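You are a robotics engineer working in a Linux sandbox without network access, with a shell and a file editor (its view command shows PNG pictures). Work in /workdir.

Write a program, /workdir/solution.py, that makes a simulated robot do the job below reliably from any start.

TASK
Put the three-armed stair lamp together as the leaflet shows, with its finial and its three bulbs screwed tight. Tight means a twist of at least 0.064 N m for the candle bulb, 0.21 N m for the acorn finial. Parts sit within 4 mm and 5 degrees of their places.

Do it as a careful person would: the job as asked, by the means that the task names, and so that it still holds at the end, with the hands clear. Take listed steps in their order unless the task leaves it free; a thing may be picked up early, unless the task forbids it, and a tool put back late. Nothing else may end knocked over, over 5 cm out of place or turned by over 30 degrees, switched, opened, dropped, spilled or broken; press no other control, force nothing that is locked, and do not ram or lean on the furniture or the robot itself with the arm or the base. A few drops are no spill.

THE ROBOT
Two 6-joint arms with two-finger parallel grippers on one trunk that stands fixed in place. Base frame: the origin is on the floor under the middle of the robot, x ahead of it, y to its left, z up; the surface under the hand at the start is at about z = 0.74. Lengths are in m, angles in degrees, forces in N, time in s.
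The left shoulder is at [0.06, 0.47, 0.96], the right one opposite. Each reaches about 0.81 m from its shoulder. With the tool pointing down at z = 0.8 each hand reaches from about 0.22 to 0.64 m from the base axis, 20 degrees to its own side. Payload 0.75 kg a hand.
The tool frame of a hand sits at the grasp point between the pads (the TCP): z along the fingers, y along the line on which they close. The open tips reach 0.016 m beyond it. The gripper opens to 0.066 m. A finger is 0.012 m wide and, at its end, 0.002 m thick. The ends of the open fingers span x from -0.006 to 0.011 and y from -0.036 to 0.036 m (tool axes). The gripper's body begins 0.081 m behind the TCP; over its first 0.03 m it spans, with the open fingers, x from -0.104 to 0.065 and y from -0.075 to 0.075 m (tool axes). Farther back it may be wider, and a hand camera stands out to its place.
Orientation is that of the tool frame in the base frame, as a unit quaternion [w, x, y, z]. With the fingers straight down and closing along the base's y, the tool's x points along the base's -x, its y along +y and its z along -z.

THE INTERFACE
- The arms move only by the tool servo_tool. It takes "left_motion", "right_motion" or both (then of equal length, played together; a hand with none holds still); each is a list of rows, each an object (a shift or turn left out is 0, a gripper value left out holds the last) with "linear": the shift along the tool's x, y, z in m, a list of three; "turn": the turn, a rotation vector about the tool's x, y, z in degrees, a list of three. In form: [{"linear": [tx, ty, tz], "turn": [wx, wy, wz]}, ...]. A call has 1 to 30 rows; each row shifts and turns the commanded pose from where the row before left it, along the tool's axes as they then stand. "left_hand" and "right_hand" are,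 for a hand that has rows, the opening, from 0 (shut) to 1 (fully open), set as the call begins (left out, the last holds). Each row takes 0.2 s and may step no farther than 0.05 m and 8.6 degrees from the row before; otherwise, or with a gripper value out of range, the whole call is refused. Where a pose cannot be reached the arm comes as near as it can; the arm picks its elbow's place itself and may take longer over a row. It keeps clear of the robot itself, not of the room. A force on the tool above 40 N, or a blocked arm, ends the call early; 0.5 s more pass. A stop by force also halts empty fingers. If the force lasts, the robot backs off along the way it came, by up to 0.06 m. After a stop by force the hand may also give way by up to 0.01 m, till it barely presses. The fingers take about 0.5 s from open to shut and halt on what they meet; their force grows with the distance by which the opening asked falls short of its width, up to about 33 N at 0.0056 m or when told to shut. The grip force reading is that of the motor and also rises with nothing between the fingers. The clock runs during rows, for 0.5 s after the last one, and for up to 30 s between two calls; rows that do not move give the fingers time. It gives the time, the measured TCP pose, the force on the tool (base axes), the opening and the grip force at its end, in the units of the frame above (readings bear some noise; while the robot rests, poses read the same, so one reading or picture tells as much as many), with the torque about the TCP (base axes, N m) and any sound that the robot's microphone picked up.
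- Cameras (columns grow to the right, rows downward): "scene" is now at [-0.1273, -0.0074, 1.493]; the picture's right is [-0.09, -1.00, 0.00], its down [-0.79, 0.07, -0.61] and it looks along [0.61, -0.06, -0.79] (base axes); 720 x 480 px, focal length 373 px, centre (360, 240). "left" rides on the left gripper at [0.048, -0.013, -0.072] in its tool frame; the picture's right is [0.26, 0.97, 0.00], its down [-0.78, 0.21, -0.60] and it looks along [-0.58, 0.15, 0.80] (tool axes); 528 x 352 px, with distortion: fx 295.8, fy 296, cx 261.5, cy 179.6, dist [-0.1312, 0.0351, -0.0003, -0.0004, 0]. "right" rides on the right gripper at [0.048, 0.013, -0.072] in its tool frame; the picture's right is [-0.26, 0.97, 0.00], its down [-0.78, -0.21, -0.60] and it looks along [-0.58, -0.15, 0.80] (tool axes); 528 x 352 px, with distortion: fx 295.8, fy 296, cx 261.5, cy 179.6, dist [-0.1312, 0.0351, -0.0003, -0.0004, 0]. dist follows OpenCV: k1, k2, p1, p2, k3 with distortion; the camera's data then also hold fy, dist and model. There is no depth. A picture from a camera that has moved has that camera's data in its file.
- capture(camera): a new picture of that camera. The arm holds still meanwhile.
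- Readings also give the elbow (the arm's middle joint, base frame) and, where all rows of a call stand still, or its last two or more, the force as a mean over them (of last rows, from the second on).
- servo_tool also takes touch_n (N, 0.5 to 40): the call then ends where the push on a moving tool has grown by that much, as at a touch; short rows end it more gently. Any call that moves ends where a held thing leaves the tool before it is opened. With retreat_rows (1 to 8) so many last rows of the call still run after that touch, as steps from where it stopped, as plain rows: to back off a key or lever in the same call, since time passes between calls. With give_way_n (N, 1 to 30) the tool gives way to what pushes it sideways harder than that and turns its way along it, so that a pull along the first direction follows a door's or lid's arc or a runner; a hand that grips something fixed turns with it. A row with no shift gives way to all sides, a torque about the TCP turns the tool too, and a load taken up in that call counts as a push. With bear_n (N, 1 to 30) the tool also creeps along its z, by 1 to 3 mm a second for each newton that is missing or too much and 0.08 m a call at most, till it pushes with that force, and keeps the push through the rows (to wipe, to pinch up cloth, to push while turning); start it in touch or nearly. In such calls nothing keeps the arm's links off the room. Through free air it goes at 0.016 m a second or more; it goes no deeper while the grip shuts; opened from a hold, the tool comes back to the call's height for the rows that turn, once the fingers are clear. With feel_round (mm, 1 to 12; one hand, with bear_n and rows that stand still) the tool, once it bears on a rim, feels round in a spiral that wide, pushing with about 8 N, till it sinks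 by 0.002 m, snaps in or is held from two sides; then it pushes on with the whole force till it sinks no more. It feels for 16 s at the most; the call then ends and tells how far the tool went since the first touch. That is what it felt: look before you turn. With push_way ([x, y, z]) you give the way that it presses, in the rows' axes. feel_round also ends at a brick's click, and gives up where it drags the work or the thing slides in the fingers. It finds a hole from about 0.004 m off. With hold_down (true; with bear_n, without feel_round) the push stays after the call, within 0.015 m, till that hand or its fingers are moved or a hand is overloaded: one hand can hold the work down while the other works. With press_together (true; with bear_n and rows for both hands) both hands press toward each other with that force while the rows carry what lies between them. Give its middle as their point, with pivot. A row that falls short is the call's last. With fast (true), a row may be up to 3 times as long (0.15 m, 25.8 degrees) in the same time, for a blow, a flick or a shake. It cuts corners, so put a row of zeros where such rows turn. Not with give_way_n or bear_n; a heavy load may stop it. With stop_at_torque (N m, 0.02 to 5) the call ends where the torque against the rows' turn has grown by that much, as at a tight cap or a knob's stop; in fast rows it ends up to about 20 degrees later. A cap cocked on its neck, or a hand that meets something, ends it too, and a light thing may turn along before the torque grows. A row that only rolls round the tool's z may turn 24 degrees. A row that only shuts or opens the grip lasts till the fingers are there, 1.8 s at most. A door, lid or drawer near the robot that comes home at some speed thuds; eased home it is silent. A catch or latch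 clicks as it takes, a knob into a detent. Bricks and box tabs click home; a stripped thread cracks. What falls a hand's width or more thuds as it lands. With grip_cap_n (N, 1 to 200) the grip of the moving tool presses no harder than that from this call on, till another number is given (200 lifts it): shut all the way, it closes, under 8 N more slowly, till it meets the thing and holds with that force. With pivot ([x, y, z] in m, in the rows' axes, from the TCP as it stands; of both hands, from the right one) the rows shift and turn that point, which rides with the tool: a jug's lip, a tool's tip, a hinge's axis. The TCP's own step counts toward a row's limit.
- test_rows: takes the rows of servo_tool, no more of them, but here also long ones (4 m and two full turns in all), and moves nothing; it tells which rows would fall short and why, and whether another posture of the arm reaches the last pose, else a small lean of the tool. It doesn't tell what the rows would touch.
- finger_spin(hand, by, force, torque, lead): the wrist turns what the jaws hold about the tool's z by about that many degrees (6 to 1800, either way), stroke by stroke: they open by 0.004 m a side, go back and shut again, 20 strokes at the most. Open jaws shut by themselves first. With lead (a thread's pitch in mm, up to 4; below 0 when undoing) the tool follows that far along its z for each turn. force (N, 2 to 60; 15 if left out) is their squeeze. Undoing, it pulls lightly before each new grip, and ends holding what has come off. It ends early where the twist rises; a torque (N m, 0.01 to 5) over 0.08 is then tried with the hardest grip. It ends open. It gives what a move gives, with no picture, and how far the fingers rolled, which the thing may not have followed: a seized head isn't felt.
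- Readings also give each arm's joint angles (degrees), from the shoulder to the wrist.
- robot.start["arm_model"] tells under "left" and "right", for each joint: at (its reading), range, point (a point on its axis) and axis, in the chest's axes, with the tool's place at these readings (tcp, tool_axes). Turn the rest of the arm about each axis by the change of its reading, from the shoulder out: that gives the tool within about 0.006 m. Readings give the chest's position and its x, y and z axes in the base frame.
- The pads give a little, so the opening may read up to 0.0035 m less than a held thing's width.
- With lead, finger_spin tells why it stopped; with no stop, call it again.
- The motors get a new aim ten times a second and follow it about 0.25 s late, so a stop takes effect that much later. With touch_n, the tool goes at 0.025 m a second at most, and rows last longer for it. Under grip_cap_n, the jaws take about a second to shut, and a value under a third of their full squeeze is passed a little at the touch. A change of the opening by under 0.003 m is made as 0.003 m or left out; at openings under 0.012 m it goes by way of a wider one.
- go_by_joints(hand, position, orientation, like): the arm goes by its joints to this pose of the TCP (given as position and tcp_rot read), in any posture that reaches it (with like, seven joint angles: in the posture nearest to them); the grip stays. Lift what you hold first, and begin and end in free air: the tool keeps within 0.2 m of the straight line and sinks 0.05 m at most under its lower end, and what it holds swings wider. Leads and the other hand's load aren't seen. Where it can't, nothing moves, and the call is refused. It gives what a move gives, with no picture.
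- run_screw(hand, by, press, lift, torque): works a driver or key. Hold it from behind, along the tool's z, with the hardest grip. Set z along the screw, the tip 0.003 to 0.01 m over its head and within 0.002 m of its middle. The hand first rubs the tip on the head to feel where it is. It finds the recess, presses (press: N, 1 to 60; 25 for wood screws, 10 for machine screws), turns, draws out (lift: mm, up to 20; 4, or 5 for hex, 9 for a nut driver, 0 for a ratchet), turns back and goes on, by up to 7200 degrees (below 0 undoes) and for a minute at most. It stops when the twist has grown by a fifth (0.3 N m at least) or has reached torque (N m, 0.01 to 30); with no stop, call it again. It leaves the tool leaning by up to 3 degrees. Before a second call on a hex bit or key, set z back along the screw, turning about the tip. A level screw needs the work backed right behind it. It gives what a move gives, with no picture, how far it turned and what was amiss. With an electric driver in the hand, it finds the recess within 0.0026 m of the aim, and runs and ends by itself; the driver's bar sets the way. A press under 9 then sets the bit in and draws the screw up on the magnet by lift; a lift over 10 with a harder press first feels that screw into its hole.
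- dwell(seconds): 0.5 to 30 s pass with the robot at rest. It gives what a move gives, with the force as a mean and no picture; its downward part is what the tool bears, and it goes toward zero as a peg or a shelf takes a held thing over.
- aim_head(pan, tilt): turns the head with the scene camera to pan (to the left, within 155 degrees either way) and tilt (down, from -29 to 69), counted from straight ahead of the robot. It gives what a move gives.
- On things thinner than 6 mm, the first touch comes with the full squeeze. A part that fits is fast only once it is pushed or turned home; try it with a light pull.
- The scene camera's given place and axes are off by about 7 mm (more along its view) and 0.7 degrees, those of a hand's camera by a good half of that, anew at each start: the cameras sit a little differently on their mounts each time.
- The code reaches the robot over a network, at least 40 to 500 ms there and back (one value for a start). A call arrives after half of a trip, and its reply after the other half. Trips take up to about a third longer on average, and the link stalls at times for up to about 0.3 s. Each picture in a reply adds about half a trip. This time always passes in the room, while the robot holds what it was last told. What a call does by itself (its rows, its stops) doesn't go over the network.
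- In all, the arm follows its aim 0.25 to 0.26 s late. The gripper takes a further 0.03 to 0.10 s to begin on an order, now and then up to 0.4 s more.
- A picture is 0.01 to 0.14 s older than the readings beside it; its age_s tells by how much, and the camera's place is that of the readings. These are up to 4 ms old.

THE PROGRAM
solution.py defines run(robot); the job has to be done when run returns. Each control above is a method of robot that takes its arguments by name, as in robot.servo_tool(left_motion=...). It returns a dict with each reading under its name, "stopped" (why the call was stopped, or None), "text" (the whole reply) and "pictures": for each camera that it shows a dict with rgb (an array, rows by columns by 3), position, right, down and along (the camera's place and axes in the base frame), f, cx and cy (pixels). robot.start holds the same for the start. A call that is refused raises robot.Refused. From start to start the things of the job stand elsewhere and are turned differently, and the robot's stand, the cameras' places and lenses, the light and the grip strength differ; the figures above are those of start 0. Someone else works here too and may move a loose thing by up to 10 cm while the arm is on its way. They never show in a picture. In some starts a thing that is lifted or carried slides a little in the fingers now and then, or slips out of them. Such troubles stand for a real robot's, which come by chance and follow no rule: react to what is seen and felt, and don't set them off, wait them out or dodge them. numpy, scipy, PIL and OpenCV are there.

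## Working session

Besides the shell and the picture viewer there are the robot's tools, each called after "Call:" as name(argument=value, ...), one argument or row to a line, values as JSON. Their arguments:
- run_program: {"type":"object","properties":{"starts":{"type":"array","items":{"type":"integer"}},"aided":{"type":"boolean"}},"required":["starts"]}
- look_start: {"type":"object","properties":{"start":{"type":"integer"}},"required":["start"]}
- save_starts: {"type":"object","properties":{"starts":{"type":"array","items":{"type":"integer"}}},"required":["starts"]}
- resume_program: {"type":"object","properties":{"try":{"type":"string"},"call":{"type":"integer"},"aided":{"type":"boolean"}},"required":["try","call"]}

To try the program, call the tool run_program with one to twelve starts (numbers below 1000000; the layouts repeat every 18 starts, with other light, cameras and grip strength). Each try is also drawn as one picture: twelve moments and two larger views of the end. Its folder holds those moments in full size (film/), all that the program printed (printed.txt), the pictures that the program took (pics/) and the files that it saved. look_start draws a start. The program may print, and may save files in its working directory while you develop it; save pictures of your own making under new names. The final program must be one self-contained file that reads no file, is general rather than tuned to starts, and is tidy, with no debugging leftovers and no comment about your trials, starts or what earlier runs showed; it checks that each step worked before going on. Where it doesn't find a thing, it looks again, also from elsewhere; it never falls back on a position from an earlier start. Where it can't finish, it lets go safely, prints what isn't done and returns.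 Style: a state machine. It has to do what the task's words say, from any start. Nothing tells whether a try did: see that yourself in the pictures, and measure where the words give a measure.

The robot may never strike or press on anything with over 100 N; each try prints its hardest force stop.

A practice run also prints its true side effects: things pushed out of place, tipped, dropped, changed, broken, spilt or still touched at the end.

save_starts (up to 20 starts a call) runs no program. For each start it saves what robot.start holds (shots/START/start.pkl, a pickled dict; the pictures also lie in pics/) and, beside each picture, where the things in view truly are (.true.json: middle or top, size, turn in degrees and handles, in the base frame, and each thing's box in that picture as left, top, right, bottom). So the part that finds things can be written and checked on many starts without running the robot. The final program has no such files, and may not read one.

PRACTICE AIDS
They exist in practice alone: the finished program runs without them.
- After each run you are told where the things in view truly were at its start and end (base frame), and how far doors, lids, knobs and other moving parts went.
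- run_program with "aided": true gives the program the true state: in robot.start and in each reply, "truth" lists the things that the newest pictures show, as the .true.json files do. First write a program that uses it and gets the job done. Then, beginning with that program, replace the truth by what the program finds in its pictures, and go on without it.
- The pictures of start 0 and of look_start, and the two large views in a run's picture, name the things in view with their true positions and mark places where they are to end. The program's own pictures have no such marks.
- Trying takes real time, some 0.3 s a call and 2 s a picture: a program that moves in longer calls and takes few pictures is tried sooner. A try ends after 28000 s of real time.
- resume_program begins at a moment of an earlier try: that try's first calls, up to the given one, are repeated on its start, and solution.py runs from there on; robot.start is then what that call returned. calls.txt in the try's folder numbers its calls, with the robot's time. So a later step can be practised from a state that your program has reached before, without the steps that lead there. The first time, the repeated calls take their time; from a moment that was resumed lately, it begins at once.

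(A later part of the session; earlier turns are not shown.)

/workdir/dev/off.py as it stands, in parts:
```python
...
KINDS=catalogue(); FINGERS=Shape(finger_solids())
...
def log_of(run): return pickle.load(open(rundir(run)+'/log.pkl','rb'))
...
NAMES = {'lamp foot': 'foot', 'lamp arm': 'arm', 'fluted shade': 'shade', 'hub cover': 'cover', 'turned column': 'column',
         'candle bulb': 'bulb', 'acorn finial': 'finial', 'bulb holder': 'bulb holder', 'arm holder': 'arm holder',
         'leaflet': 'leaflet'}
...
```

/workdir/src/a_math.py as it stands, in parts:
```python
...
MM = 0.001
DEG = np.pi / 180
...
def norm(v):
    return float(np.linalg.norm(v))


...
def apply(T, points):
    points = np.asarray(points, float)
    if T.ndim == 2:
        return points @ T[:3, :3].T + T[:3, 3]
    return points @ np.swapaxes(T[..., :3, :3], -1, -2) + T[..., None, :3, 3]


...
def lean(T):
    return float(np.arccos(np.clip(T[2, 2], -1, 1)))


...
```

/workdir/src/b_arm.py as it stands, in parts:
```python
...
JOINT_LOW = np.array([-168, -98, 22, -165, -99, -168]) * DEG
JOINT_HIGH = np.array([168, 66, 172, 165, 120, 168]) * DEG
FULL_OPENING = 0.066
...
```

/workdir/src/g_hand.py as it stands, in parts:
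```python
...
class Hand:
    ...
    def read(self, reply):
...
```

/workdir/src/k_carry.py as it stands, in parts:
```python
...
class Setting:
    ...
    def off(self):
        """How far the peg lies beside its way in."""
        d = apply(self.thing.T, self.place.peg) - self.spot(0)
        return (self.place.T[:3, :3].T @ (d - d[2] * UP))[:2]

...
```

```bash
cd /workdir && sed -i 's/JOINT_HIGH = np.array(\[168, 66,/JOINT_HIGH = np.array([168, 69,/' src/b_arm.py && python3 dev/lg.py 022_start68 600 725 | cut -c1-190; python3 dev/lg.py 022_start68 613 618 -c | cut -c1-330
```

```text
600   seen [0.   1.45 1.29] virtual [3.   0.01 0.04] tilt [-0.54 -0.05  0.79] F [-3.4 -3.9  0.3] e 0.8
600 STATE let_go
604 released True None 89.14 [([0.437, -0.068, 0.754], 45.0, 90, [0.736, 0.772])]
605 STATE choose_job
605 STATE take
605 take finial 15 right pitch 75.0 yaw 0.0 cost 0.27 [40.88 55.36 58.32 16.72 68.91 82.37]
615 settled [ 0.83  0.43 -0.4   0.36  1.28 -1.  ]
616 grip 28.5 28.6
617 TROUBLE the right hand was stopped: stopped in row 6 (right hand): the held thing left the tool; the commanded pose is now the measured one
617 STATE recover
620 STATE choose_job
620 STATE inspect
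623 find finial 15 1.01 [442.65 -62.23 753.99]
623 STATE choose_job
623 STATE take
623 take finial 15 right pitch 90.0 yaw 0.0 cost 0.59 [45.42 57.53 53.18  4.89 69.81 98.55]
630 settled [-0.45 -0.12 -0.23 -0.16  0.61 -1.04]
631 grip 27.7 28.6
633 in hand [-0.01  0.59 -0.41 -0.26 -0.06  0.7 ] sag [ 0.01  2.1   0.59  0.05  0.21 -0.08]
633 STATE set_down
633 put finial on None [435.   -61.13 754.39] cost 0.72 [ 46.17  54.19  59.85   0.92  67.38 139.19]
635   seen [-0.    2.29 42.77] virtual [-42.47   2.32  -1.25] tilt [-0.29  0.33  0.37] F [ 4.4  4.3 -2.8] e 0.7
639   seen [-0.    0.41 15.89] virtual [-15.37   0.47  -0.69] tilt [ 0.22 -0.39 -0.37] F [-3.6 -3.5 -0.6] e 0.8
643   hover [0.   0.02 5.32] virtual [-5.32  0.02  0.11] tilt [ 0.21  0.16 -0.02] F [ 0.5  0.  -0.5] e 0.3
644   pressed [ 0.   -0.44 -0.16] virtual [ 1.7  -0.03  0.02] tilt [ 0.2  -0.21 -0.38] F [-3.8 -4.8  3.7] e 0.8
645   seen [-0.   -0.39  0.33] virtual [ 1.59  0.07 -0.07] tilt [ 0.12 -0.23 -0.31] F [-3.8 -4.8  3.7] e 0.8
645 STATE let_go
649 released True None 92.19 [([0.434, -0.074, 0.754], -1.0, 93, [0.735, 0.773])]
650 STATE choose_job
650 STATE take
650 take finial 15 right pitch -67.5 yaw 180.0 cost 1.2 [ 38.95  44.9   83.14  32.26  41.15 -70.28]
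657 settled [ 0.09 -0.    0.06  0.22 -0.06  0.33]
658 grip 27.7 28.6
660 in hand [-0.32 -0.23 -0.1   0.01 -0.02  0.51] sag [ 0.02  1.76  0.65 -0.47 -0.26  0.01]
660 STATE set_down
660 put finial on foot [325.43  47.71 915.38] cost 2.52 [ 80.46  38.39  79.36 -75.57  64.82 -64.28]
664   seen [-0.76  1.13 40.56] virtual [-1.76 -0.61 39.96] tilt [-0.    0.12  0.01] F [0.4 0.5 0.1] e 0.1
666   seen [ 0.21  0.96 24.85] virtual [-0.74 -0.52 23.88] tilt [-0.29  0.35  0.07] F [-0.6 -1.6  0.1] e 0.3
670   hover [-0.15  0.35 14.75] virtual [-0.26  0.44 14.74] tilt [-0.79  0.37 -0.47] F [-1.  -4.9 -0.5] e 1.1
671   pressed [ 0.11  2.06 12.04] virtual [-0.07  0.12  7.72] tilt [-0.45 -0.18 -0.11] F [-0.5  1.   1.3] e 0.5
672   seen [-2.13 -5.16 11.92] virtual [-3.62 -9.07  6.08] tilt [ 1.97 -2.22 -4.14] F [-0.5  1.   1.3] e 0.5
673   wiggled [-0.04  1.4  10.34] virtual [-0.16 -0.29  8.96] tilt [ 0.17 -0.3   0.08] F [-0.3 -2.2  0.7] e 0.4
674   seen [ 0.68  4.38 11.67] virtual [0.06 1.09 9.4 ] tilt [-0.    1.27  2.04] F [-0.3 -2.2  0.7] e 0.4
677   seen [ 0.81  5.19 19.22] virtual [-0.2   2.75 18.16] tilt [-0.74  2.18  2.49] F [-0.1 -0.2 -3. ] e 1.1
679   seen [ 1.37  2.75 30.75] virtual [ 0.17 -0.31 29.41] tilt [0.4  0.02 0.44] F [ 0.2 -2.2 -1.3] e 0.8
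684   hover [-0.36  0.41 15.7 ] virtual [-0.5  -0.16 15.7 ] tilt [ 0.33 -0.2   0.58] F [-1.2  0.   0.3] e 0.6
685   pressed [ 0.42  0.6  11.39] virtual [-0.05 -0.26  7.71] tilt [ 0.54 -0.59  0.67] F [-1.4 -0.6  2.1] e 0.7
686   seen [ 2.53  2.25 12.41] virtual [ 1.32 -0.29  7.99] tilt [-0.06 -6.53  0.45] F [-1.4 -0.6  2.1] e 0.7
687   wiggled [ 0.31  0.02 11.48] virtual [-0.04 -0.2   9.48] tilt [-0.12 -0.54  0.04] F [-0.1 -1.3  0.5] e 0.3
688   seen [ 1.27  1.19 12.62] virtual [ 0.03 -0.65  9.85] tilt [-0.86 -1.34 -0.02] F [-0.1 -1.3  0.5] e 0.3
691   seen [ 0.57 -1.23 19.79] virtual [-0.47 -3.45 18.73] tilt [-1.61  2.75 -0.37] F [ 0.6  1.5 -3. ] e 0.9
693   seen [ 0.27  3.22 26.25] virtual [-0.32  0.7  25.19] tilt [0.25 1.5  0.3 ] F [ 0.5  5.7 -1.6] e 1.2
701   hover [-0.35  0.88 13.88] virtual [-0.49  0.35 13.9 ] tilt [-0.03 -0.13  0.22] F [ 0.4  3.8 -1.4] e 0.8
702   pressed [-0.02  1.04 11.86] virtual [-0.06 -0.27  7.71] tilt [ 0.43 -0.88  0.62] F [-0.7  2.3  2.2] e 1.0
703   seen [ 0.4   2.41 12.21] virtual [-0.52 -0.55  7.27] tilt [0.43 0.62 0.65] F [-0.7  2.3  2.2] e 1.0
704   wiggled [ 0.33  0.17 11.44] virtual [-0.09 -0.33  9.22] tilt [-0.2  -0.25  0.03] F [-0.3 -2.8  0.1] e 0.5
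705   seen [ 1.07  1.88 11.97] virtual [-0.22 -0.22  9.12] tilt [0.11 0.19 0.06] F [-0.3 -2.8  0.1] e 0.5
708   seen [ 1.34 -0.19 20.53] virtual [ 0.38 -2.48 19.48] tilt [-0.72  0.58 -0.17] F [ 0.4  0.  -3. ] e 1.0
709   seen [ 1.32 -0.06 20.94] virtual [ 0.46 -2.45 19.45] tilt [-0.61  0.33 -0.17] F [ 0.4  0.  -3. ] e 1.0
714   hover [-0.1   0.36 15.54] virtual [-0.24 -0.25 15.54] tilt [ 1.06 -0.2   0.29] F [-0.4  0.2  0.3] e 0.2
715   pressed [ 0.68  0.83 11.34] virtual [-0.05 -0.29  7.7 ] tilt [ 1.2  -0.45  0.37] F [-0.7  0.4  1.4] e 0.5
716   seen [ 3.17  2.58 12.47] virtual [ 1.88 -0.16  7.77] tilt [ 1.21 -7.56  0.1 ] F [-0.7  0.4  1.4] e 0.5
717   wiggled [ 2.14  0.08 10.75] virtual [-0.03 -0.19  9.59] tilt [-0.16 -0.44  0.12] F [ 1.2 -2.4  2.5] e 1.3
718   seen [ 2.5   1.32 11.97] virtual [-0.06 -0.56 10.05] tilt [-0.56  0.88  0.06] F [ 1.2 -2.4  2.5] e 1.3
721   seen [ 2.63 -0.85 19.38] virtual [ 1.54 -3.31 18.11] tilt [-2.03  1.71 -0.09] F [-0.3  0.4 -3.8] e 1.3
721 TROUBLE the finial does not find its way in
721 STATE recover
722 STATE put_aside
723 STATE set_down
723 put finial on foot [327.22  55.31 917.32] cost 2.01 [ 80.47  48.54  57.18 -63.64  79.57 -73.75]
725   seen [-0.03  2.46 46.54] virtual [-1.5  -0.9  45.22] tilt [1.63 3.02 0.47] F [-1.  -5.2 -2. ] e 1.1
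613 > servo_tool right rows4 {} t1039 p[439.5 -68.1 768.4] F[-3.9 -2.6  1.8] M[ 0.09 -0.05 -0.02] w50.5 g0 
614 > servo_tool right rows3 {} t1041 p[439.7 -68.2 768.4] F[-1.6 -1.2  0.5] M[ 0.03 -0.02 -0.01] w50.5 g0 
615 > servo_tool right rows3 {} t1042 p[439.6 -68.5 767.9] F[ 2.8  2.3 -0.1] M[ 0.01  0.02 -0.03] w50.5 g0 
615 settled [ 0.83  0.43 -0.4   0.36  1.28 -1.  ]
616 > servo_tool right rows7 {'right_hand': 0.0, 'grip_cap_n': 24} t1045 p[437.6 -71.4 764.5] F[-1.1 -0.7  0.2] M[-0.01  0.02  0.01] w28.5 g20 
616 grip 28.5 28.6
617 > servo_tool right rows6 {} t1048 p[436.5 -74.6 798.2] F[-1.1 -1.5 -0.1] M[ 0.04 -0.05  0.  ] w0.0 g25 stopped in row 6 (right hand): the held thing left the tool; the commanded pose is now the measured one
617 TROUBLE the right hand was stopped: stopped in row 6 (right hand): the held thing left the tool; the commanded pose is now the measured one
617 STATE recover
618 > dwell right rows0 {'seconds': 0.5} t1049 p[436.6 -74.6 798.2] F[-0.3 -1.8 -0.1] M[ 0.02 -0.01 -0.02] w0.0 g26 
```

```bash
cd /workdir && rm -f tmp/a.png; python3 dev/ov.py 022_start68 "[660,664,666,672,674,686]" 3 0.85; python3 dev/lg.py 022_start68 660 688 -f | grep fit | grep -E 'finial|foot|column|cover' | cut -c1-150 | head -40
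```

```text
['660 right', '664 right', '666 right', '672 right', '674 right', '686 right']
660   fit foot#3 s0.87 n109 [ 0.3  0.   0.  -0.7  0.6 -0. ] sig [0.2 0.2 0.2 0.8 0.6 0.8]
660   fit finial#15 s0.74 n79 [-0.3  0.   0.3  0.1 -1.3 -0. ] sig [1.4 8.6 2.1 0.2 0.6 0.7]
664   fit cover#10 s0.93 n64 [-0.1 -0.   0.   1.1  0.4 -0.3] sig [ 0.3  0.3 20.2  0.5  0.5  0.9]
664   fit column#14 s0.81 n102 [ 0.1  1.3  0.   0.9  0.3 -0.1] sig [ 0.5  0.6 20.2  0.5  0.5  1. ]
664   fit foot#3 s0.88 n93 [-1.  -0.4 -0.   0.3  0.1  0. ] sig [0.2 0.2 0.2 0.3 0.3 0.6]
664   fit finial#15 s0.75 n82 [-0.1  0.2 -0.  -0.4 -0.1  0.9] sig [0.9 1.3 8.6 0.4 0.2 0.5]
666   fit column#14 s0.76 n111 [-0.1  0.5  0.   0.5 -0.   0.1] sig [ 0.4  0.4 20.2  0.4  0.3  0.7]
666   fit cover#10 s0.93 n79 [ 0.1 -0.4 -0.  -0.1  0.3 -0.4] sig [ 0.3  0.3 20.2  0.3  0.3  0.6]
666   fit foot#3 s0.85 n90 [-0.3 -0.5  0.   0.1  0.2 -0.9] sig [0.1 0.1 0.1 0.2 0.2 0.4]
666   fit finial#15 s0.76 n82 [-1.3  0.4  0.  -0.4 -0.   0.8] sig [0.7 1.  8.6 0.3 0.2 0.4]
672   fit column#14 s0.73 n95 [-0.5  0.8  0.   0.4  0.2 -0.8] sig [ 0.4  0.4 20.2  0.3  0.3  0.6]
672   fit cover#10 s0.96 n79 [ 0.1 -0.6  0.   0.1  0.3 -0.7] sig [ 0.3  0.3 20.2  0.3  0.2  0.5]
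672   fit foot#3 s0.96 n80 [-2.8  1.   3.8  2.7  4.2  1.4] sig [0.1 0.1 0.1 0.2 0.2 0.4]
672   fit finial#15 s0.80 n79 [-0.5 -1.1 -0.  -0.6 -0.2  0.8] sig [0.8 2.1 8.7 0.3 0.3 0.4]
674   fit column#14 s0.78 n86 [ 2.2 -0.4 -0.4 -2.8 -5.4 -1.2] sig [ 0.7  1.1 20.2  1.   0.9  1.7]
674   fit cover#10 s0.89 n78 [ 0.5 -0.4 -0.4 -2.7 -2.8  0.5] sig [ 0.5  1.  20.2  0.6  0.6  1.2]
674   fit foot#3 s0.88 n81 [-0.3  0.1 -0.  -0.6  0.7  1.5] sig [0.4 0.4 0.5 0.5 0.5 1.1]
674   fit finial#15 s0.73 n81 [-0.2  1.4 -0.  -0.3 -0.1  0.6] sig [1.  2.2 8.7 0.3 0.3 0.4]
677   fit column#14 s0.82 n85 [ 0.1 -0.   0.   0.3  0.1  0.1] sig [ 0.6  0.6 20.2  0.5  0.4  1. ]
677   fit cover#10 s0.89 n74 [ 0.2 -0.5  0.   0.   0.1 -0.2] sig [ 0.8  1.1 20.2  0.5  0.5  1.1]
677   fit foot#3 s0.84 n88 [-0.1  0.  -0.  -0.4  0.5  1.1] sig [0.2 0.2 0.3 0.4 0.4 0.7]
677   fit finial#15 s0.81 n77 [-0.4  0.6 -0.  -0.2 -0.1  0.4] sig [1.1 2.2 8.7 0.3 0.3 0.4]
679   fit cover#10 s0.91 n76 [ 0.3 -0.5  0.   0.1  0.2 -0.4] sig [ 0.7  1.  20.2  0.4  0.4  1. ]
679   fit column#14 s0.84 n92 [ 0.3  0.1 -0.  -0.   0.2  0.3] sig [ 0.5  0.5 20.2  0.4  0.3  0.8]
679   fit foot#3 s0.82 n114 [ 0.2 -0.6 -0.  -0.7  0.5 -1. ] sig [0.2 0.2 0.3 0.3 0.3 0.7]
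679   fit finial#15 s0.79 n82 [ 0.3 -0.5  0.  -0.3 -0.1  0.4] sig [0.7 1.1 8.7 0.3 0.2 0.4]
686   fit column#14 s0.74 n86 [-0.1  0.3  0.   0.1  0.3 -0.6] sig [ 0.5  0.4 20.2  0.4  0.3  0.7]
686   fit cover#10 s0.91 n89 [ 0.4 -0.3  0.   0.1  0.1 -0.5] sig [ 0.7  0.9 20.2  0.3  0.3  0.9]
686   fit foot#3 s0.93 n93 [-0.3  0.3 -0.   0.3  0.8  1.4] sig [0.2 0.2 0.2 0.3 0.3 0.6]
686   fit finial#15 s0.74 n72 [-0.4 -8.6  0.1 -1.9 -0.8  2.8] sig [0.9 2.1 8.7 0.3 0.3 0.4]
688   fit column#14 s0.84 n79 [ 0.  -0.   0.   0.3  0.2 -0.3] sig [ 0.4  0.4 20.2  0.3  0.3  0.7]
688   fit cover#10 s0.89 n78 [ 0.1 -0.2  0.   0.   0.   0. ] sig [ 0.6  0.8 20.2  0.3  0.3  0.9]
688   fit foot#3 s0.93 n99 [-0.3  0.4 -0.2  0.2  0.9  0.7] sig [0.1 0.2 0.2 0.3 0.3 0.6]
688   fit finial#15 s0.76 n77 [-1.4 -1.5  0.  -1.1 -0.7  2.3] sig [0.9 2.2 8.7 0.3 0.3 0.4]
```

View /workdir/tmp/a.png

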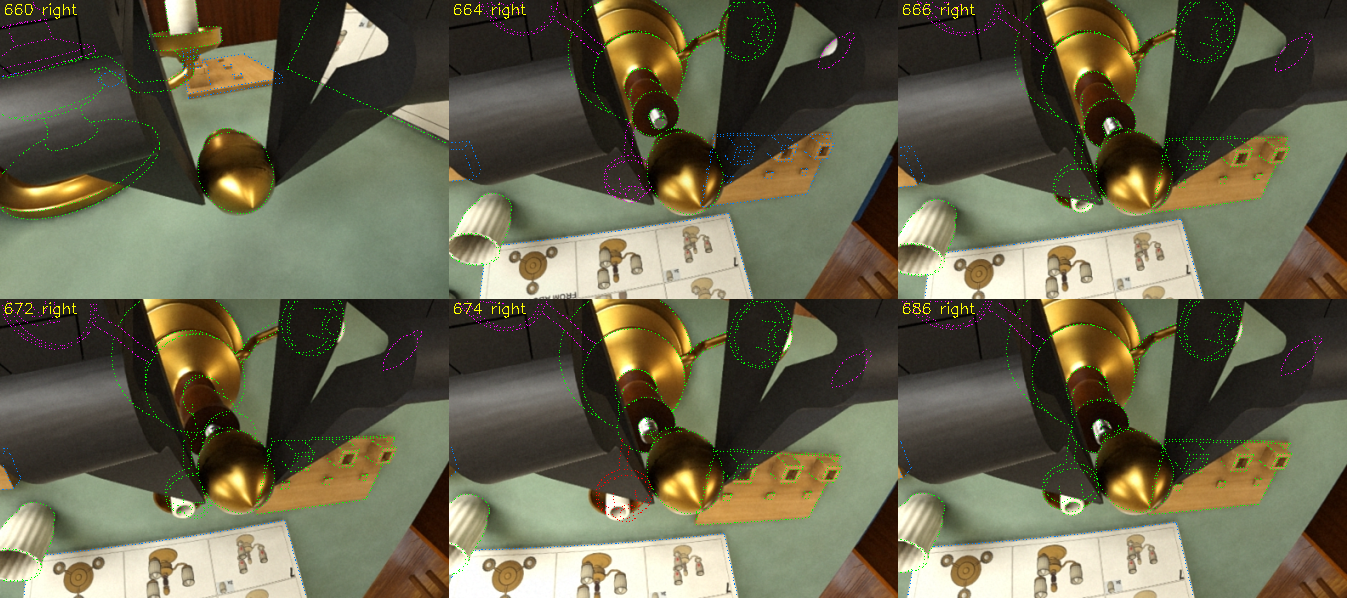

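```bash
cd /workdir && cat > dev/e4.py <<'E'
# e4.py RUN a b KIND: believed minus true middle of a thing, and of the foot, at each hand look
exec(open('/workdir/dev/off.py').read())
run,a,b,kind=sys.argv[1],int(sys.argv[2]),int(sys.argv[3]),sys.argv[4]
L=log_of(run); sh=KINDS[kind].shape; c=(sh.point.min(0)+sh.point.max(0))/2
for n in L['notes']:
    if a<=n[1]<=b and n[0]=='look' and n[2]!='scene':
        tr=L['calls'][n[1]-1][2].get('truth',[]); hT=n[5][n[2]=='right'][0]
        i,name,T,o=min((x for x in n[4] if x[1]==kind),key=lambda x:norm(apply(x[2],c)-hT[:3,3]))
        t=[x for x in tr if NAMES.get(x['name'])==kind and norm(x['centre']-apply(T,c))<.04]
        F=[x for x in n[4] if x[1]=='foot'][0][2]; tf=[x for x in tr if x['name']=='lamp foot']
        if not t: continue
        t=t[0]; ef=(apply(F,(0,0,.094))-tf[0]['centre'])/MM if tf else np.full(3,np.nan)
        print(n[1],'err',((apply(T,c)-t['centre'])/MM).round(1),'foot err',ef.round(1),'true rel foot',(np.array(t['centre'])-(tf[0]['centre'] if tf else 0))*1000,'tilt %.1f/%d'%(lean(T)/DEG,t['tilt']),'foot lean %.1f'%(lean(F)/DEG))
E
python3 dev/e4.py 022_start68 655 831 finial; python3 dev/e4.py 022_start59 655 684 finial;  python3 dev/e4.py 022_start62 490 528 finial
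```

```text
656 err [ 0.1 -7.2 -0.1] foot err [ 0.7 -6.5  0.1] true rel foot [ 110. -129.  -80.] tilt 92.7/93 foot lean 0.8
660 err [ 0.3 -6.8 -0.2] foot err [ 0.7 -6.4  0.1] true rel foot [ 110. -130.  -47.] tilt 92.1/92 foot lean 0.8
664 err [ 1.  -4.8 -0.2] foot err [ 0.8 -6.3  0.1] true rel foot [  0.  -1. 141.] tilt 0.7/1 foot lean 0.6
666 err [ 0.9 -5.8  0.1] foot err [ 0.8 -6.2  0. ] true rel foot [  1.   0. 125.] tilt 0.7/1 foot lean 0.6
672 err [ 0.5 -5.3  0.4] foot err [ 3.2 -1.9  1.4] true rel foot [  2.   2. 113.] tilt 0.6/1 foot lean 2.8
674 err [ 0.  -5.5  0.1] foot err [ 2.8 -2.6  1.3] true rel foot [  6.  11. 113.] tilt 3.3/3 foot lean 2.4
677 err [ 0.1 -5.6  0.9] foot err [ 2.5 -2.8  1.7] true rel foot [  6.  12. 120.] tilt 4.4/4 foot lean 2.3
679 err [ 0.1 -5.9  1.1] foot err [ 2.2 -2.9  1.3] true rel foot [  5.   9. 131.] tilt 1.8/1 foot lean 2.1
686 err [ 0.1 -5.6  0.8] foot err [ 2.3 -2.9  1.4] true rel foot [  4.   8. 113.] tilt 5.8/1 foot lean 2.2
688 err [-0.6 -6.   1.2] foot err [ 2.2 -2.9  1.5] true rel foot [  5.   8. 113.] tilt 2.8/6 foot lean 2.2
691 err [-0.2 -5.9  1.3] foot err [ 2.3 -2.9  1.5] true rel foot [  5.   6. 120.] tilt 5.2/7 foot lean 2.2
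693 err [-0.4 -5.9  1. ] foot err [ 2.2 -2.8  1.6] true rel foot [  5.  10. 127.] tilt 3.1/4 foot lean 2.3
703 err [-0.6 -5.9  1.1] foot err [ 2.2 -2.9  1.8] true rel foot [  5.   9. 113.] tilt 2.3/2 foot lean 2.3
705 err [-0.2 -5.4  1. ] foot err [ 2.2 -2.9  1.9] true rel foot [  5.   8. 113.] tilt 2.3/1 foot lean 2.3
708 err [-0.  -5.1  0.5] foot err [ 2.2 -2.8  1.9] true rel foot [  5.   6. 122.] tilt 3.2/2 foot lean 2.3
709 err [-0.2 -6.   1. ] foot err [ 2.2 -2.8  2. ] true rel foot [  5.   7. 122.] tilt 3.0/2 foot lean 2.3
716 err [-0.6 -5.5  1.5] foot err [ 2.2 -2.8  2.1] true rel foot [  5.   8. 113.] tilt 6.5/1 foot lean 2.3
718 err [-0.7 -5.7  2.1] foot err [ 2.2 -2.8  2.1] true rel foot [  7.   8. 112.] tilt 3.3/7 foot lean 2.3
721 err [-0.5 -5.3  1.5] foot err [ 2.2 -2.8  2.1] true rel foot [  7.   6. 120.] tilt 4.9/8 foot lean 2.3
725 err [-0.4 -5.2  1.7] foot err [ 2.1 -2.8  2.1] true rel foot [  5.   8. 147.] tilt 3.6/6 foot lean 2.3
727 err [ 0.  -5.5  1.2] foot err [ 2.2 -2.8  2.1] true rel foot [  6.   8. 128.] tilt 2.4/3 foot lean 2.3
733 err [-0.4 -5.8  1.3] foot err [ 2.2 -2.8  2.1] true rel foot [  5.   8. 113.] tilt 2.2/2 foot lean 2.3
735 err [-0.6 -5.4  1.1] foot err [ 2.3 -2.8  2.1] true rel foot [  5.   8. 113.] tilt 2.1/1 foot lean 2.3
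738 err [-0.3 -5.6  1.1] foot err [ 2.3 -2.8  2.1] true rel foot [  5.   8. 123.] tilt 2.7/2 foot lean 2.3
739 err [-0.4 -5.5  1.4] foot err [ 2.3 -2.8  2. ] true rel foot [  5.   8. 123.] tilt 2.5/2 foot lean 2.3
745 err [-0.3 -5.8  0.6] foot err [ 2.4 -2.7  2. ] true rel foot [  5.   8. 114.] tilt 1.1/1 foot lean 2.3
747 err [-0.4 -5.5  1. ] foot err [ 2.4 -2.7  2. ] true rel foot [  5.   8. 113.] tilt 2.1/2 foot lean 2.3
750 err [ 0.1 -5.3  0.9] foot err [ 2.5 -2.7  1.9] true rel foot [  5.   8. 129.] tilt 1.6/1 foot lean 2.3
751 err [ 0.  -5.3  1.1] foot err [ 2.5 -2.7  1.9] true rel foot [  5.   8. 129.] tilt 1.7/1 foot lean 2.4
760 err [-0.6 -5.7  1. ] foot err [ 2.5 -2.7  1.9] true rel foot [  6.   9. 113.] tilt 0.1/1 foot lean 2.4
762 err [-0.5 -5.   0.9] foot err [ 2.5 -2.6  1.9] true rel foot [  5.   9. 113.] tilt 1.7/2 foot lean 2.4
765 err [-0.5 -5.   0.6] foot err [ 2.6 -2.6  1.9] true rel foot [  4.  11. 122.] tilt 1.8/2 foot lean 2.4
767 err [ 0.  -5.9  0.3] foot err [ 2.6 -2.6  1.9] true rel foot [  4.  10. 130.] tilt 2.0/2 foot lean 2.4
776 err [-0.2 -5.2  0.6] foot err [ 2.6 -2.6  1.9] true rel foot [  6.   7. 113.] tilt 2.8/2 foot lean 2.4
778 err [-0.6 -5.1  0.6] foot err [ 2.6 -2.6  1.9] true rel foot [  7.   8. 113.] tilt 2.1/2 foot lean 2.4
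781 err [-0.4 -5.6  0.6] foot err [ 2.7 -2.6  1.9] true rel foot [  7.   8. 120.] tilt 2.9/2 foot lean 2.4
788 err [-1.  -6.2  0.1] foot err [-1.  -3.  -1.3] true rel foot [ 114. -128.  -34.] tilt 93.1/94 foot lean 1.0
790 err [-0.3 -6.4  0.8] foot err [-0.9 -3.  -1.2] true rel foot [ 110. -129.  -66.] tilt 91.7/93 foot lean 1.1
795 err [-1.2 -6.5  0.6] foot err [-0.8 -3.  -1.3] true rel foot [ 114. -128.  -80.] tilt 91.9/93 foot lean 1.1
799 err [-0.8 -7.   0.3] foot err [-1.1 -3.1 -1.4] true rel foot [ 114. -128.  -80.] tilt 92.7/93 foot lean 1.1
804 err [-0.6 -6.8  0.8] foot err [ 0.9 -3.8  0.3] true rel foot [ 114. -128.  -80.] tilt 92.9/93 foot lean 0.5
806 err [-0.5 -6.9  0.9] foot err [ 0.9 -3.9  0.3] true rel foot [ 114. -128.  -80.] tilt 92.7/93 foot lean 0.5
810 err [-0.7 -5.4  1.6] foot err [ 0.9 -3.9  0.2] true rel foot [ 112. -130.  -49.] tilt 91.9/92 foot lean 0.5
814 err [-0.3 -5.2 -0.1] foot err [ 0.9 -3.9  0.2] true rel foot [  4.   4. 146.] tilt 0.7/1 foot lean 0.5
817 err [ 0.8 -5.7  0.1] foot err [ 0.9 -3.9  0.2] true rel foot [  3.   3. 121.] tilt 0.7/1 foot lean 0.5
825 err [-1.5 -5.8 -2.5] foot err [ 1.4 -3.6  0.3] true rel foot [  3.   3. 113.] tilt 1.2/1 foot lean 0.6
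827 err [-1.7 -5.7 -2.5] foot err [ 1.4 -3.5  0.3] true rel foot [  4.   4. 113.] tilt 1.3/1 foot lean 0.7
660 err [-2.8 -0.   1.8] foot err [-2.9  0.7  0.7] true rel foot [ -40. -220.  -46.] tilt 89.3/90 foot lean 0.1
665 err [-3.4  1.1  0.5] foot err [-3.   0.7  0.7] true rel foot [  4.   0. 143.] tilt 0.7/1 foot lean 0.1
667 err [-3.4  0.6  0.3] foot err [-3.   0.7  0.7] true rel foot [  2.   0. 125.] tilt 0.2/1 foot lean 0.1
675 err [-3.4  1.1  0.5] foot err [-2.9  0.7  0.7] true rel foot [  2.   2. 113.] tilt 0.1/0 foot lean 0.1
677 err [-3.   0.7  0.4] foot err [-2.9  0.7  0.7] true rel foot [  0.   0. 109.] tilt 0.5/0 foot lean 0.1
679 err [-2.7  1.3  0.2] foot err [-2.9  0.7  0.7] true rel foot [  0.   0. 109.] tilt 0.6/0 foot lean 0.1
683 err [-3.6  0.5  0.6] foot err [-2.9  0.7  0.7] true rel foot [  0.   0. 109.] tilt 0.5/0 foot lean 0.1
492 err [ 9.8 -1.1  1.5] foot err [11.5  0.5  0.5] true rel foot [ -21. -275.  -42.] tilt 88.1/90 foot lean 0.3
496 err [11.3 -0.9 -0. ] foot err [11.5  0.5  0.5] true rel foot [  2.   2. 151.] tilt 1.3/1 foot lean 0.3
498 err [10.4 -0.2  0.6] foot err [11.5  0.4  0.4] true rel foot [  0.   2. 125.] tilt 0.1/1 foot lean 0.3
505 err [10.5 -0.1  0.4] foot err [11.6  0.4  0.4] true rel foot [  3.   2. 113.] tilt 0.3/1 foot lean 0.3
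507 err [10.6  0.2  0.3] foot err [11.6  0.4  0.4] true rel foot [  1.   2. 113.] tilt 0.6/2 foot lean 0.2
510 err [10.2  0.3  0.8] foot err [11.6  0.4  0.4] true rel foot [  3.   2. 121.] tilt 1.3/3 foot lean 0.2
512 err [10.6  0.2  0.4] foot err [11.6  0.4  0.4] true rel foot [  1.   2. 126.] tilt 0.3/1 foot lean 0.2
521 err [10.8  0.1  0. ] foot err [11.6  0.4  0.3] true rel foot [  0.   0. 109.] tilt 1.5/0 foot lean 0.2
523 err [11.1  0.2 -0. ] foot err [11.6  0.4  0.3] true rel foot [  0.   0. 109.] tilt 1.5/0 foot lean 0.2
527 err [10.5 -0.2  0.3] foot err [11.6  0.4  0.3] true rel foot [  0.   0. 109.] tilt 1.2/0 foot lean 0.2
```

```bash
cd /workdir && python3 dev/lg.py 022_start69 336 425 | grep -v STATE | cut -c1-170 | head -64; python3 dev/lg.py 022_start69 486 500 -c | cut -c1-200 | head -24
```

```text
336 take arm 8 left pitch 5.0 yaw 180.0 cost 4.22 [-33.7   46.37 100.05   6.09  89.37  89.88]
343 settled [-0.08 -0.11 -0.21 -0.49 -0.13  0.98]
344 grip 15.3 15.6
346 in hand [-0.   -0.11 -0.   -0.16 -0.06  0.76] sag [ 0.04  1.29 -0.   -0.03 -0.59 -0.06]
346 put arm on arm holder [482.63 262.61 815.02] cost 2.35 [  29.72   27.87  104.46    4.58   54.59 -157.23]
350   seen [ 3.54 -1.12 37.35] virtual [ 1.61 -0.98 37.81] tilt [ 0.23  0.07 -0.12] F [1.3 0.2 0.3] e 0.3
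352   seen [-0.3  -1.57 16.88] virtual [-1.   -2.04 16.96] tilt [-0.35  0.07 -0.44] F [ 1.4 -0.2  0.6] e 0.3
356   hover [-0.45 -0.36  7.71] virtual [-0.83 -0.35  7.68] tilt [-0.04  0.79 -0.62] F [-3.9  1.   0.4] e 0.7
357   pressed [ 2.81 -1.3   5.6 ] virtual [-0.08 -0.01  1.01] tilt [-0.29  0.27 -0.6 ] F [-2.4  0.1 10.8] e 2.3
358   seen [ 2.92 -1.05  5.83] virtual [0.14 0.1  1.23] tilt [-0.29  0.19 -0.64] F [-2.4  0.1 10.8] e 2.3
359   wiggled [ 3.17 -0.47  4.97] virtual [-0.16 -0.02  2.83] tilt [-0.06 -0.58 -0.08] F [-0.2 -0.3  0. ] e 0.1
360   seen [2.68 0.15 4.94] virtual [-0.44  0.27  2.79] tilt [-0.06 -0.51 -0.19] F [-0.2 -0.3  0. ] e 0.1
363   seen [ 2.39  1.78 17.57] virtual [ 1.72  1.61 17.58] tilt [ 0.41 -0.31 -0.47] F [-0.8  0.4 -2.6] e 0.7
364   seen [ 2.57  1.69 17.84] virtual [ 1.74  1.64 17.59] tilt [ 0.4  -0.35 -0.5 ] F [-0.8  0.4 -2.6] e 0.7
369   hover [-0.64 -0.22  8.15] virtual [-1.04 -0.21  8.11] tilt [-0.2  -1.79 -0.43] F [ 1.1 -1.5 -1.2] e 0.3
370   pressed [ 0.31 -0.65  4.36] virtual [-0.08 -0.01  1.  ] tilt [-0.41 -2.1  -0.46] F [0.3 0.6 5.9] e 1.3
371   seen [ 0.14 -0.49  4.56] virtual [-0.22  0.4   0.91] tilt [-0.39 -2.11 -0.5 ] F [0.3 0.6 5.9] e 1.3
372   wiggled [ 1.   -0.21  4.93] virtual [-0.11 -0.07  1.58] tilt [-0.02 -0.43 -0.08] F [ 1.1 -0.7 -0.1] e 0.3
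373   seen [ 0.99 -0.32  4.85] virtual [-0.09 -0.13  1.74] tilt [-0.04 -0.47 -0.13] F [ 1.1 -0.7 -0.1] e 0.3
376   seen [-2.55  2.19 17.81] virtual [-3.52  1.93 17.25] tilt [ 0.49  0.15 -0.17] F [-0.5  1.2 -2.7] e 0.7
378   seen [ 0.06  0.21 18.15] virtual [-0.89  0.06 18.18] tilt [ 0.19 -0.43 -0.23] F [-1.6  1.2 -1. ] e 0.6
383   hover [0.73 0.27 8.24] virtual [0.33 0.28 8.26] tilt [-0.43 -1.74 -0.54] F [0.4 0.1 0.8] e 0.2
384   pressed [ 1.1  -0.28  2.58] virtual [-0.08 -0.02  1.01] tilt [-0.58 -1.98 -0.44] F [1.  0.9 5.2] e 1.3
385   seen [ 1.32 -0.08  2.86] virtual [0.27 0.19 1.03] tilt [-0.62 -2.08 -0.49] F [1.  0.9 5.2] e 1.3
386   pressed [ 1.32 -0.27  0.17] virtual [ 0.12 -0.01 -2.99] tilt [-0.55 -2.01 -0.44] F [-1.3  0.9  6.1] e 1.3
387   seen [ 0.88 -0.29  0.3 ] virtual [ 0.14 -0.03 -2.84] tilt [-0.59 -1.99 -0.47] F [-1.3  0.9  6.1] e 1.3
391 released False [-0.77 -0.47  3.54] 0.95 [([0.464, 0.282, 0.777], 2.0, 47, [0.718, 0.835])]
395 find arm 8 0.69 [462.85 283.23 776.49]
395 take arm 8 left pitch -25.0 yaw 0.0 cost 1.44 [  6.25  50.    85.02  45.33  89.67 -17.86]
405 settled [ 0.15  0.55  0.27 -0.09 -1.14 -0.41]
406 grip 15.2 15.6
407 TROUBLE the left hand was stopped: stopped in row 6 (left hand): the held thing left the tool; the commanded pose is now the measured one
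414 find arm 8 0.55 [456.07 280.35 772.86]
414 take arm 8 left pitch -30.0 yaw 0.0 cost 4.22 [  6.03  50.47  88.09  47.15  87.13 -30.19]
418 TROUBLE the arm is not where it was
422 find arm 8 0.64 [458.89 274.8  776.41]
422 take arm 8 left pitch -30.0 yaw 0.0 cost 5.16 [  6.57  49.15  89.59  52.09  85.8  -15.85]
486 > servo_tool left rows3 {} t816 p[343.4  71.8 848.8] F[ 1.9 -3.1 -3.3] M[-0.09 -0.11  0.01] w15.2 g33 
487 > servo_tool left rows4 {} t818 p[341.3  74.5 860.1] F[-0.1 -0.1 -3.1] M[ 0.01 -0.03  0.04] w15.2 g33 
488 > capture left
488   seen [-3.03  1.19 28.78] virtual [-3.04  0.9  28.9 ] tilt [-0.79  0.09 -0.69] F [-0.1 -0.1 -3.1] e 0.9
488 TROUBLE the arm does not find its way in
488 STATE recover
489 > dwell right rows0 {'seconds': 0.5} t820 p[ 316.7 -447.5 1063.5] F[-0.2  0.3  1.1] M[ 0.03 -0.01  0.01] w29.6 g0 
489 STATE put_aside
490 > servo_tool left rows6 {} t822 p[342.1  74.4 880.4] F[-0.8  0.3 -2.6] M[-0.02  0.01  0.  ] w15.2 g33 
491 > servo_tool left rows5 {} t824 p[342.7  73.9 901.2] F[-0.3  0.8 -3.6] M[-0.02  0.02 -0.04] w15.2 g33 
492 > servo_tool left rows6 {} t826 p[342.4  74.6 918.1] F[-1.   2.9 -3.2] M[-0.01  0.07 -0.02] w15.2 g34 
493 > servo_tool left rows5 {} t828 p[342.3  74.3 943.4] F[-4.8  5.9 -1.7] M[ 0.01 -0.02 -0.01] w15.2 g33 
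493 TROUBLE the left arm cannot follow that path
493 STATE recover
494 > dwell right rows0 {'seconds': 0.5} t829 p[ 316.7 -447.5 1063.5] F[ 0.   0.1 -1.3] M[-0.01 -0.01 -0.04] w29.6 g0 
494 STATE put_aside
494 TROUBLE the left arm cannot follow that path
494 STATE recover
495 > dwell right rows0 {'seconds': 0.5} t830 p[ 316.7 -447.5 1063.5] F[-0.4  0.9  0.1] M[0.04 0.   0.01] w29.6 g0 
495 STATE put_aside
495 TROUBLE the left arm cannot follow that path
495 STATE recover
496 > dwell right rows0 {'seconds': 0.5} t832 p[ 316.7 -447.5 1063.5] F[ 0.9  0.2 -0.5] M[ 0.   -0.04 -0.03] w29.6 g0 
496 STATE put_aside
```

```bash
cd /workdir && rm -f tmp/a.png; python3 - <<'E'
exec(open('/workdir/dev/off.py').read())
L=log_of('022_start69'); print([i+1 for i,c in enumerate(L['calls']) if c[0]=='capture' and 336<i<425])
L=log_of('022_start62'); print([i+1 for i,c in enumerate(L['calls']) if c[0]=='capture' and 84<i<101])
L=log_of('022_start68'); print([i+1 for i,c in enumerate(L['calls']) if c[0]=='capture' and 455<i<475])
E
```

```text
[340, 342, 346, 350, 352, 358, 360, 363, 364, 371, 373, 376, 378, 385, 387, 391, 392, 395, 399, 401, 414, 418, 422, 425]
[92, 99, 101]
[458, 462, 463, 466, 468, 474]
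```

```bash
cd /workdir && python3 dev/ov.py 022_start69 "[358,385,387,391,401,418]" 3 0.85 && mv tmp/a.png tmp/b1.png && python3 dev/ov.py 022_start62 "[92,99,101]" 3 0.85 && mv tmp/a.png tmp/b2.png && python3 dev/ov.py 022_start68 "[462,466,468]" 3 0.85 && python3 - <<'E'
import cv2,numpy as np
a=[cv2.imread(f'/workdir/tmp/{n}.png') for n in('b1','b2','a')]; w=max(i.shape[1] for i in a)
cv2.imwrite('/workdir/tmp/a.png',np.vstack([np.pad(i,((0,0),(0,w-i.shape[1]),(0,0))) for i in a]))
E
python3 dev/lg.py 022_start62 92 92 -f | cut -c1-150; python3 dev/lg.py 022_start68 466 468 -f | cut -c1-150
```

```text
['358 left', '385 left', '387 left', '391 left', '401 left', '418 left']
['92 left', '99 left', '101 left']
['462 left', '466 left', '468 left']
92   fit bulb holder#2 s0.89 n53 [-0.9  0.7 -0.3 -1.1  0.1 -1.8] sig [0.3 0.3 0.3 1.9 1.4 1.8]
92   fit foot#3 s0.03 n438 [-0.8  0.1  0.2  0.1 -0.5 -0.2] sig [0.2 0.2 0.4 0.8 0.8 1. ]
92   fit leaflet#0 s1.00 n65 [-0.1 -0.2  0.1  0.5 -0.   0.2] sig [0.4 0.5 0.5 1.8 1.7 1.6]
92 TROUBLE the foot is not where it was
92 STATE recover
466   fit foot#3 s0.90 n305 [-0.1 -0.1  0.4  0.1  0.1  1.1] sig [0.1 0.1 0.1 0.5 0.4 0.4]
466   fit arm#8 s0.80 n360 [-0.3  0.   0.2  0.1 -0.1  0.5] sig [0.2 0.2 0.2 0.4 0.3 0.4]
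466   fit arm#7 s0.59 n308 [ 1.  -1.7 -0.3 -0.1 -0.3  0.2] sig [0.2 0.2 0.2 0.3 0.3 0.4]
466   fit arm#9 s0.52 n61 [-0.2 -0.3 -0.4 -1.1  1.1 -0.9] sig [1.  1.2 0.8 1.  0.7 1.3]
468   fit foot#3 s0.86 n351 [-0.2 -0.1 -0.   0.5  0.4  0.1] sig [0.1 0.1 0.1 0.4 0.4 0.4]
468   fit arm#8 s0.79 n371 [ 0.  -0.1 -0.   0.5 -0.2  0.4] sig [0.2 0.2 0.2 0.3 0.3 0.3]
468   fit arm#7 s0.59 n250 [ 0.6 -0.4 -0.5  0.8  0.6  0.3] sig [0.1 0.1 0.1 0.3 0.3 0.3]
468   fit arm#9 s0.57 n77 [-0.3 -1.6  6.4 -6.4  5.1 -4.2] sig [0.9 1.1 0.7 0.8 0.7 1.2]
468 TROUBLE the arm is not where it was
468 STATE recover
```

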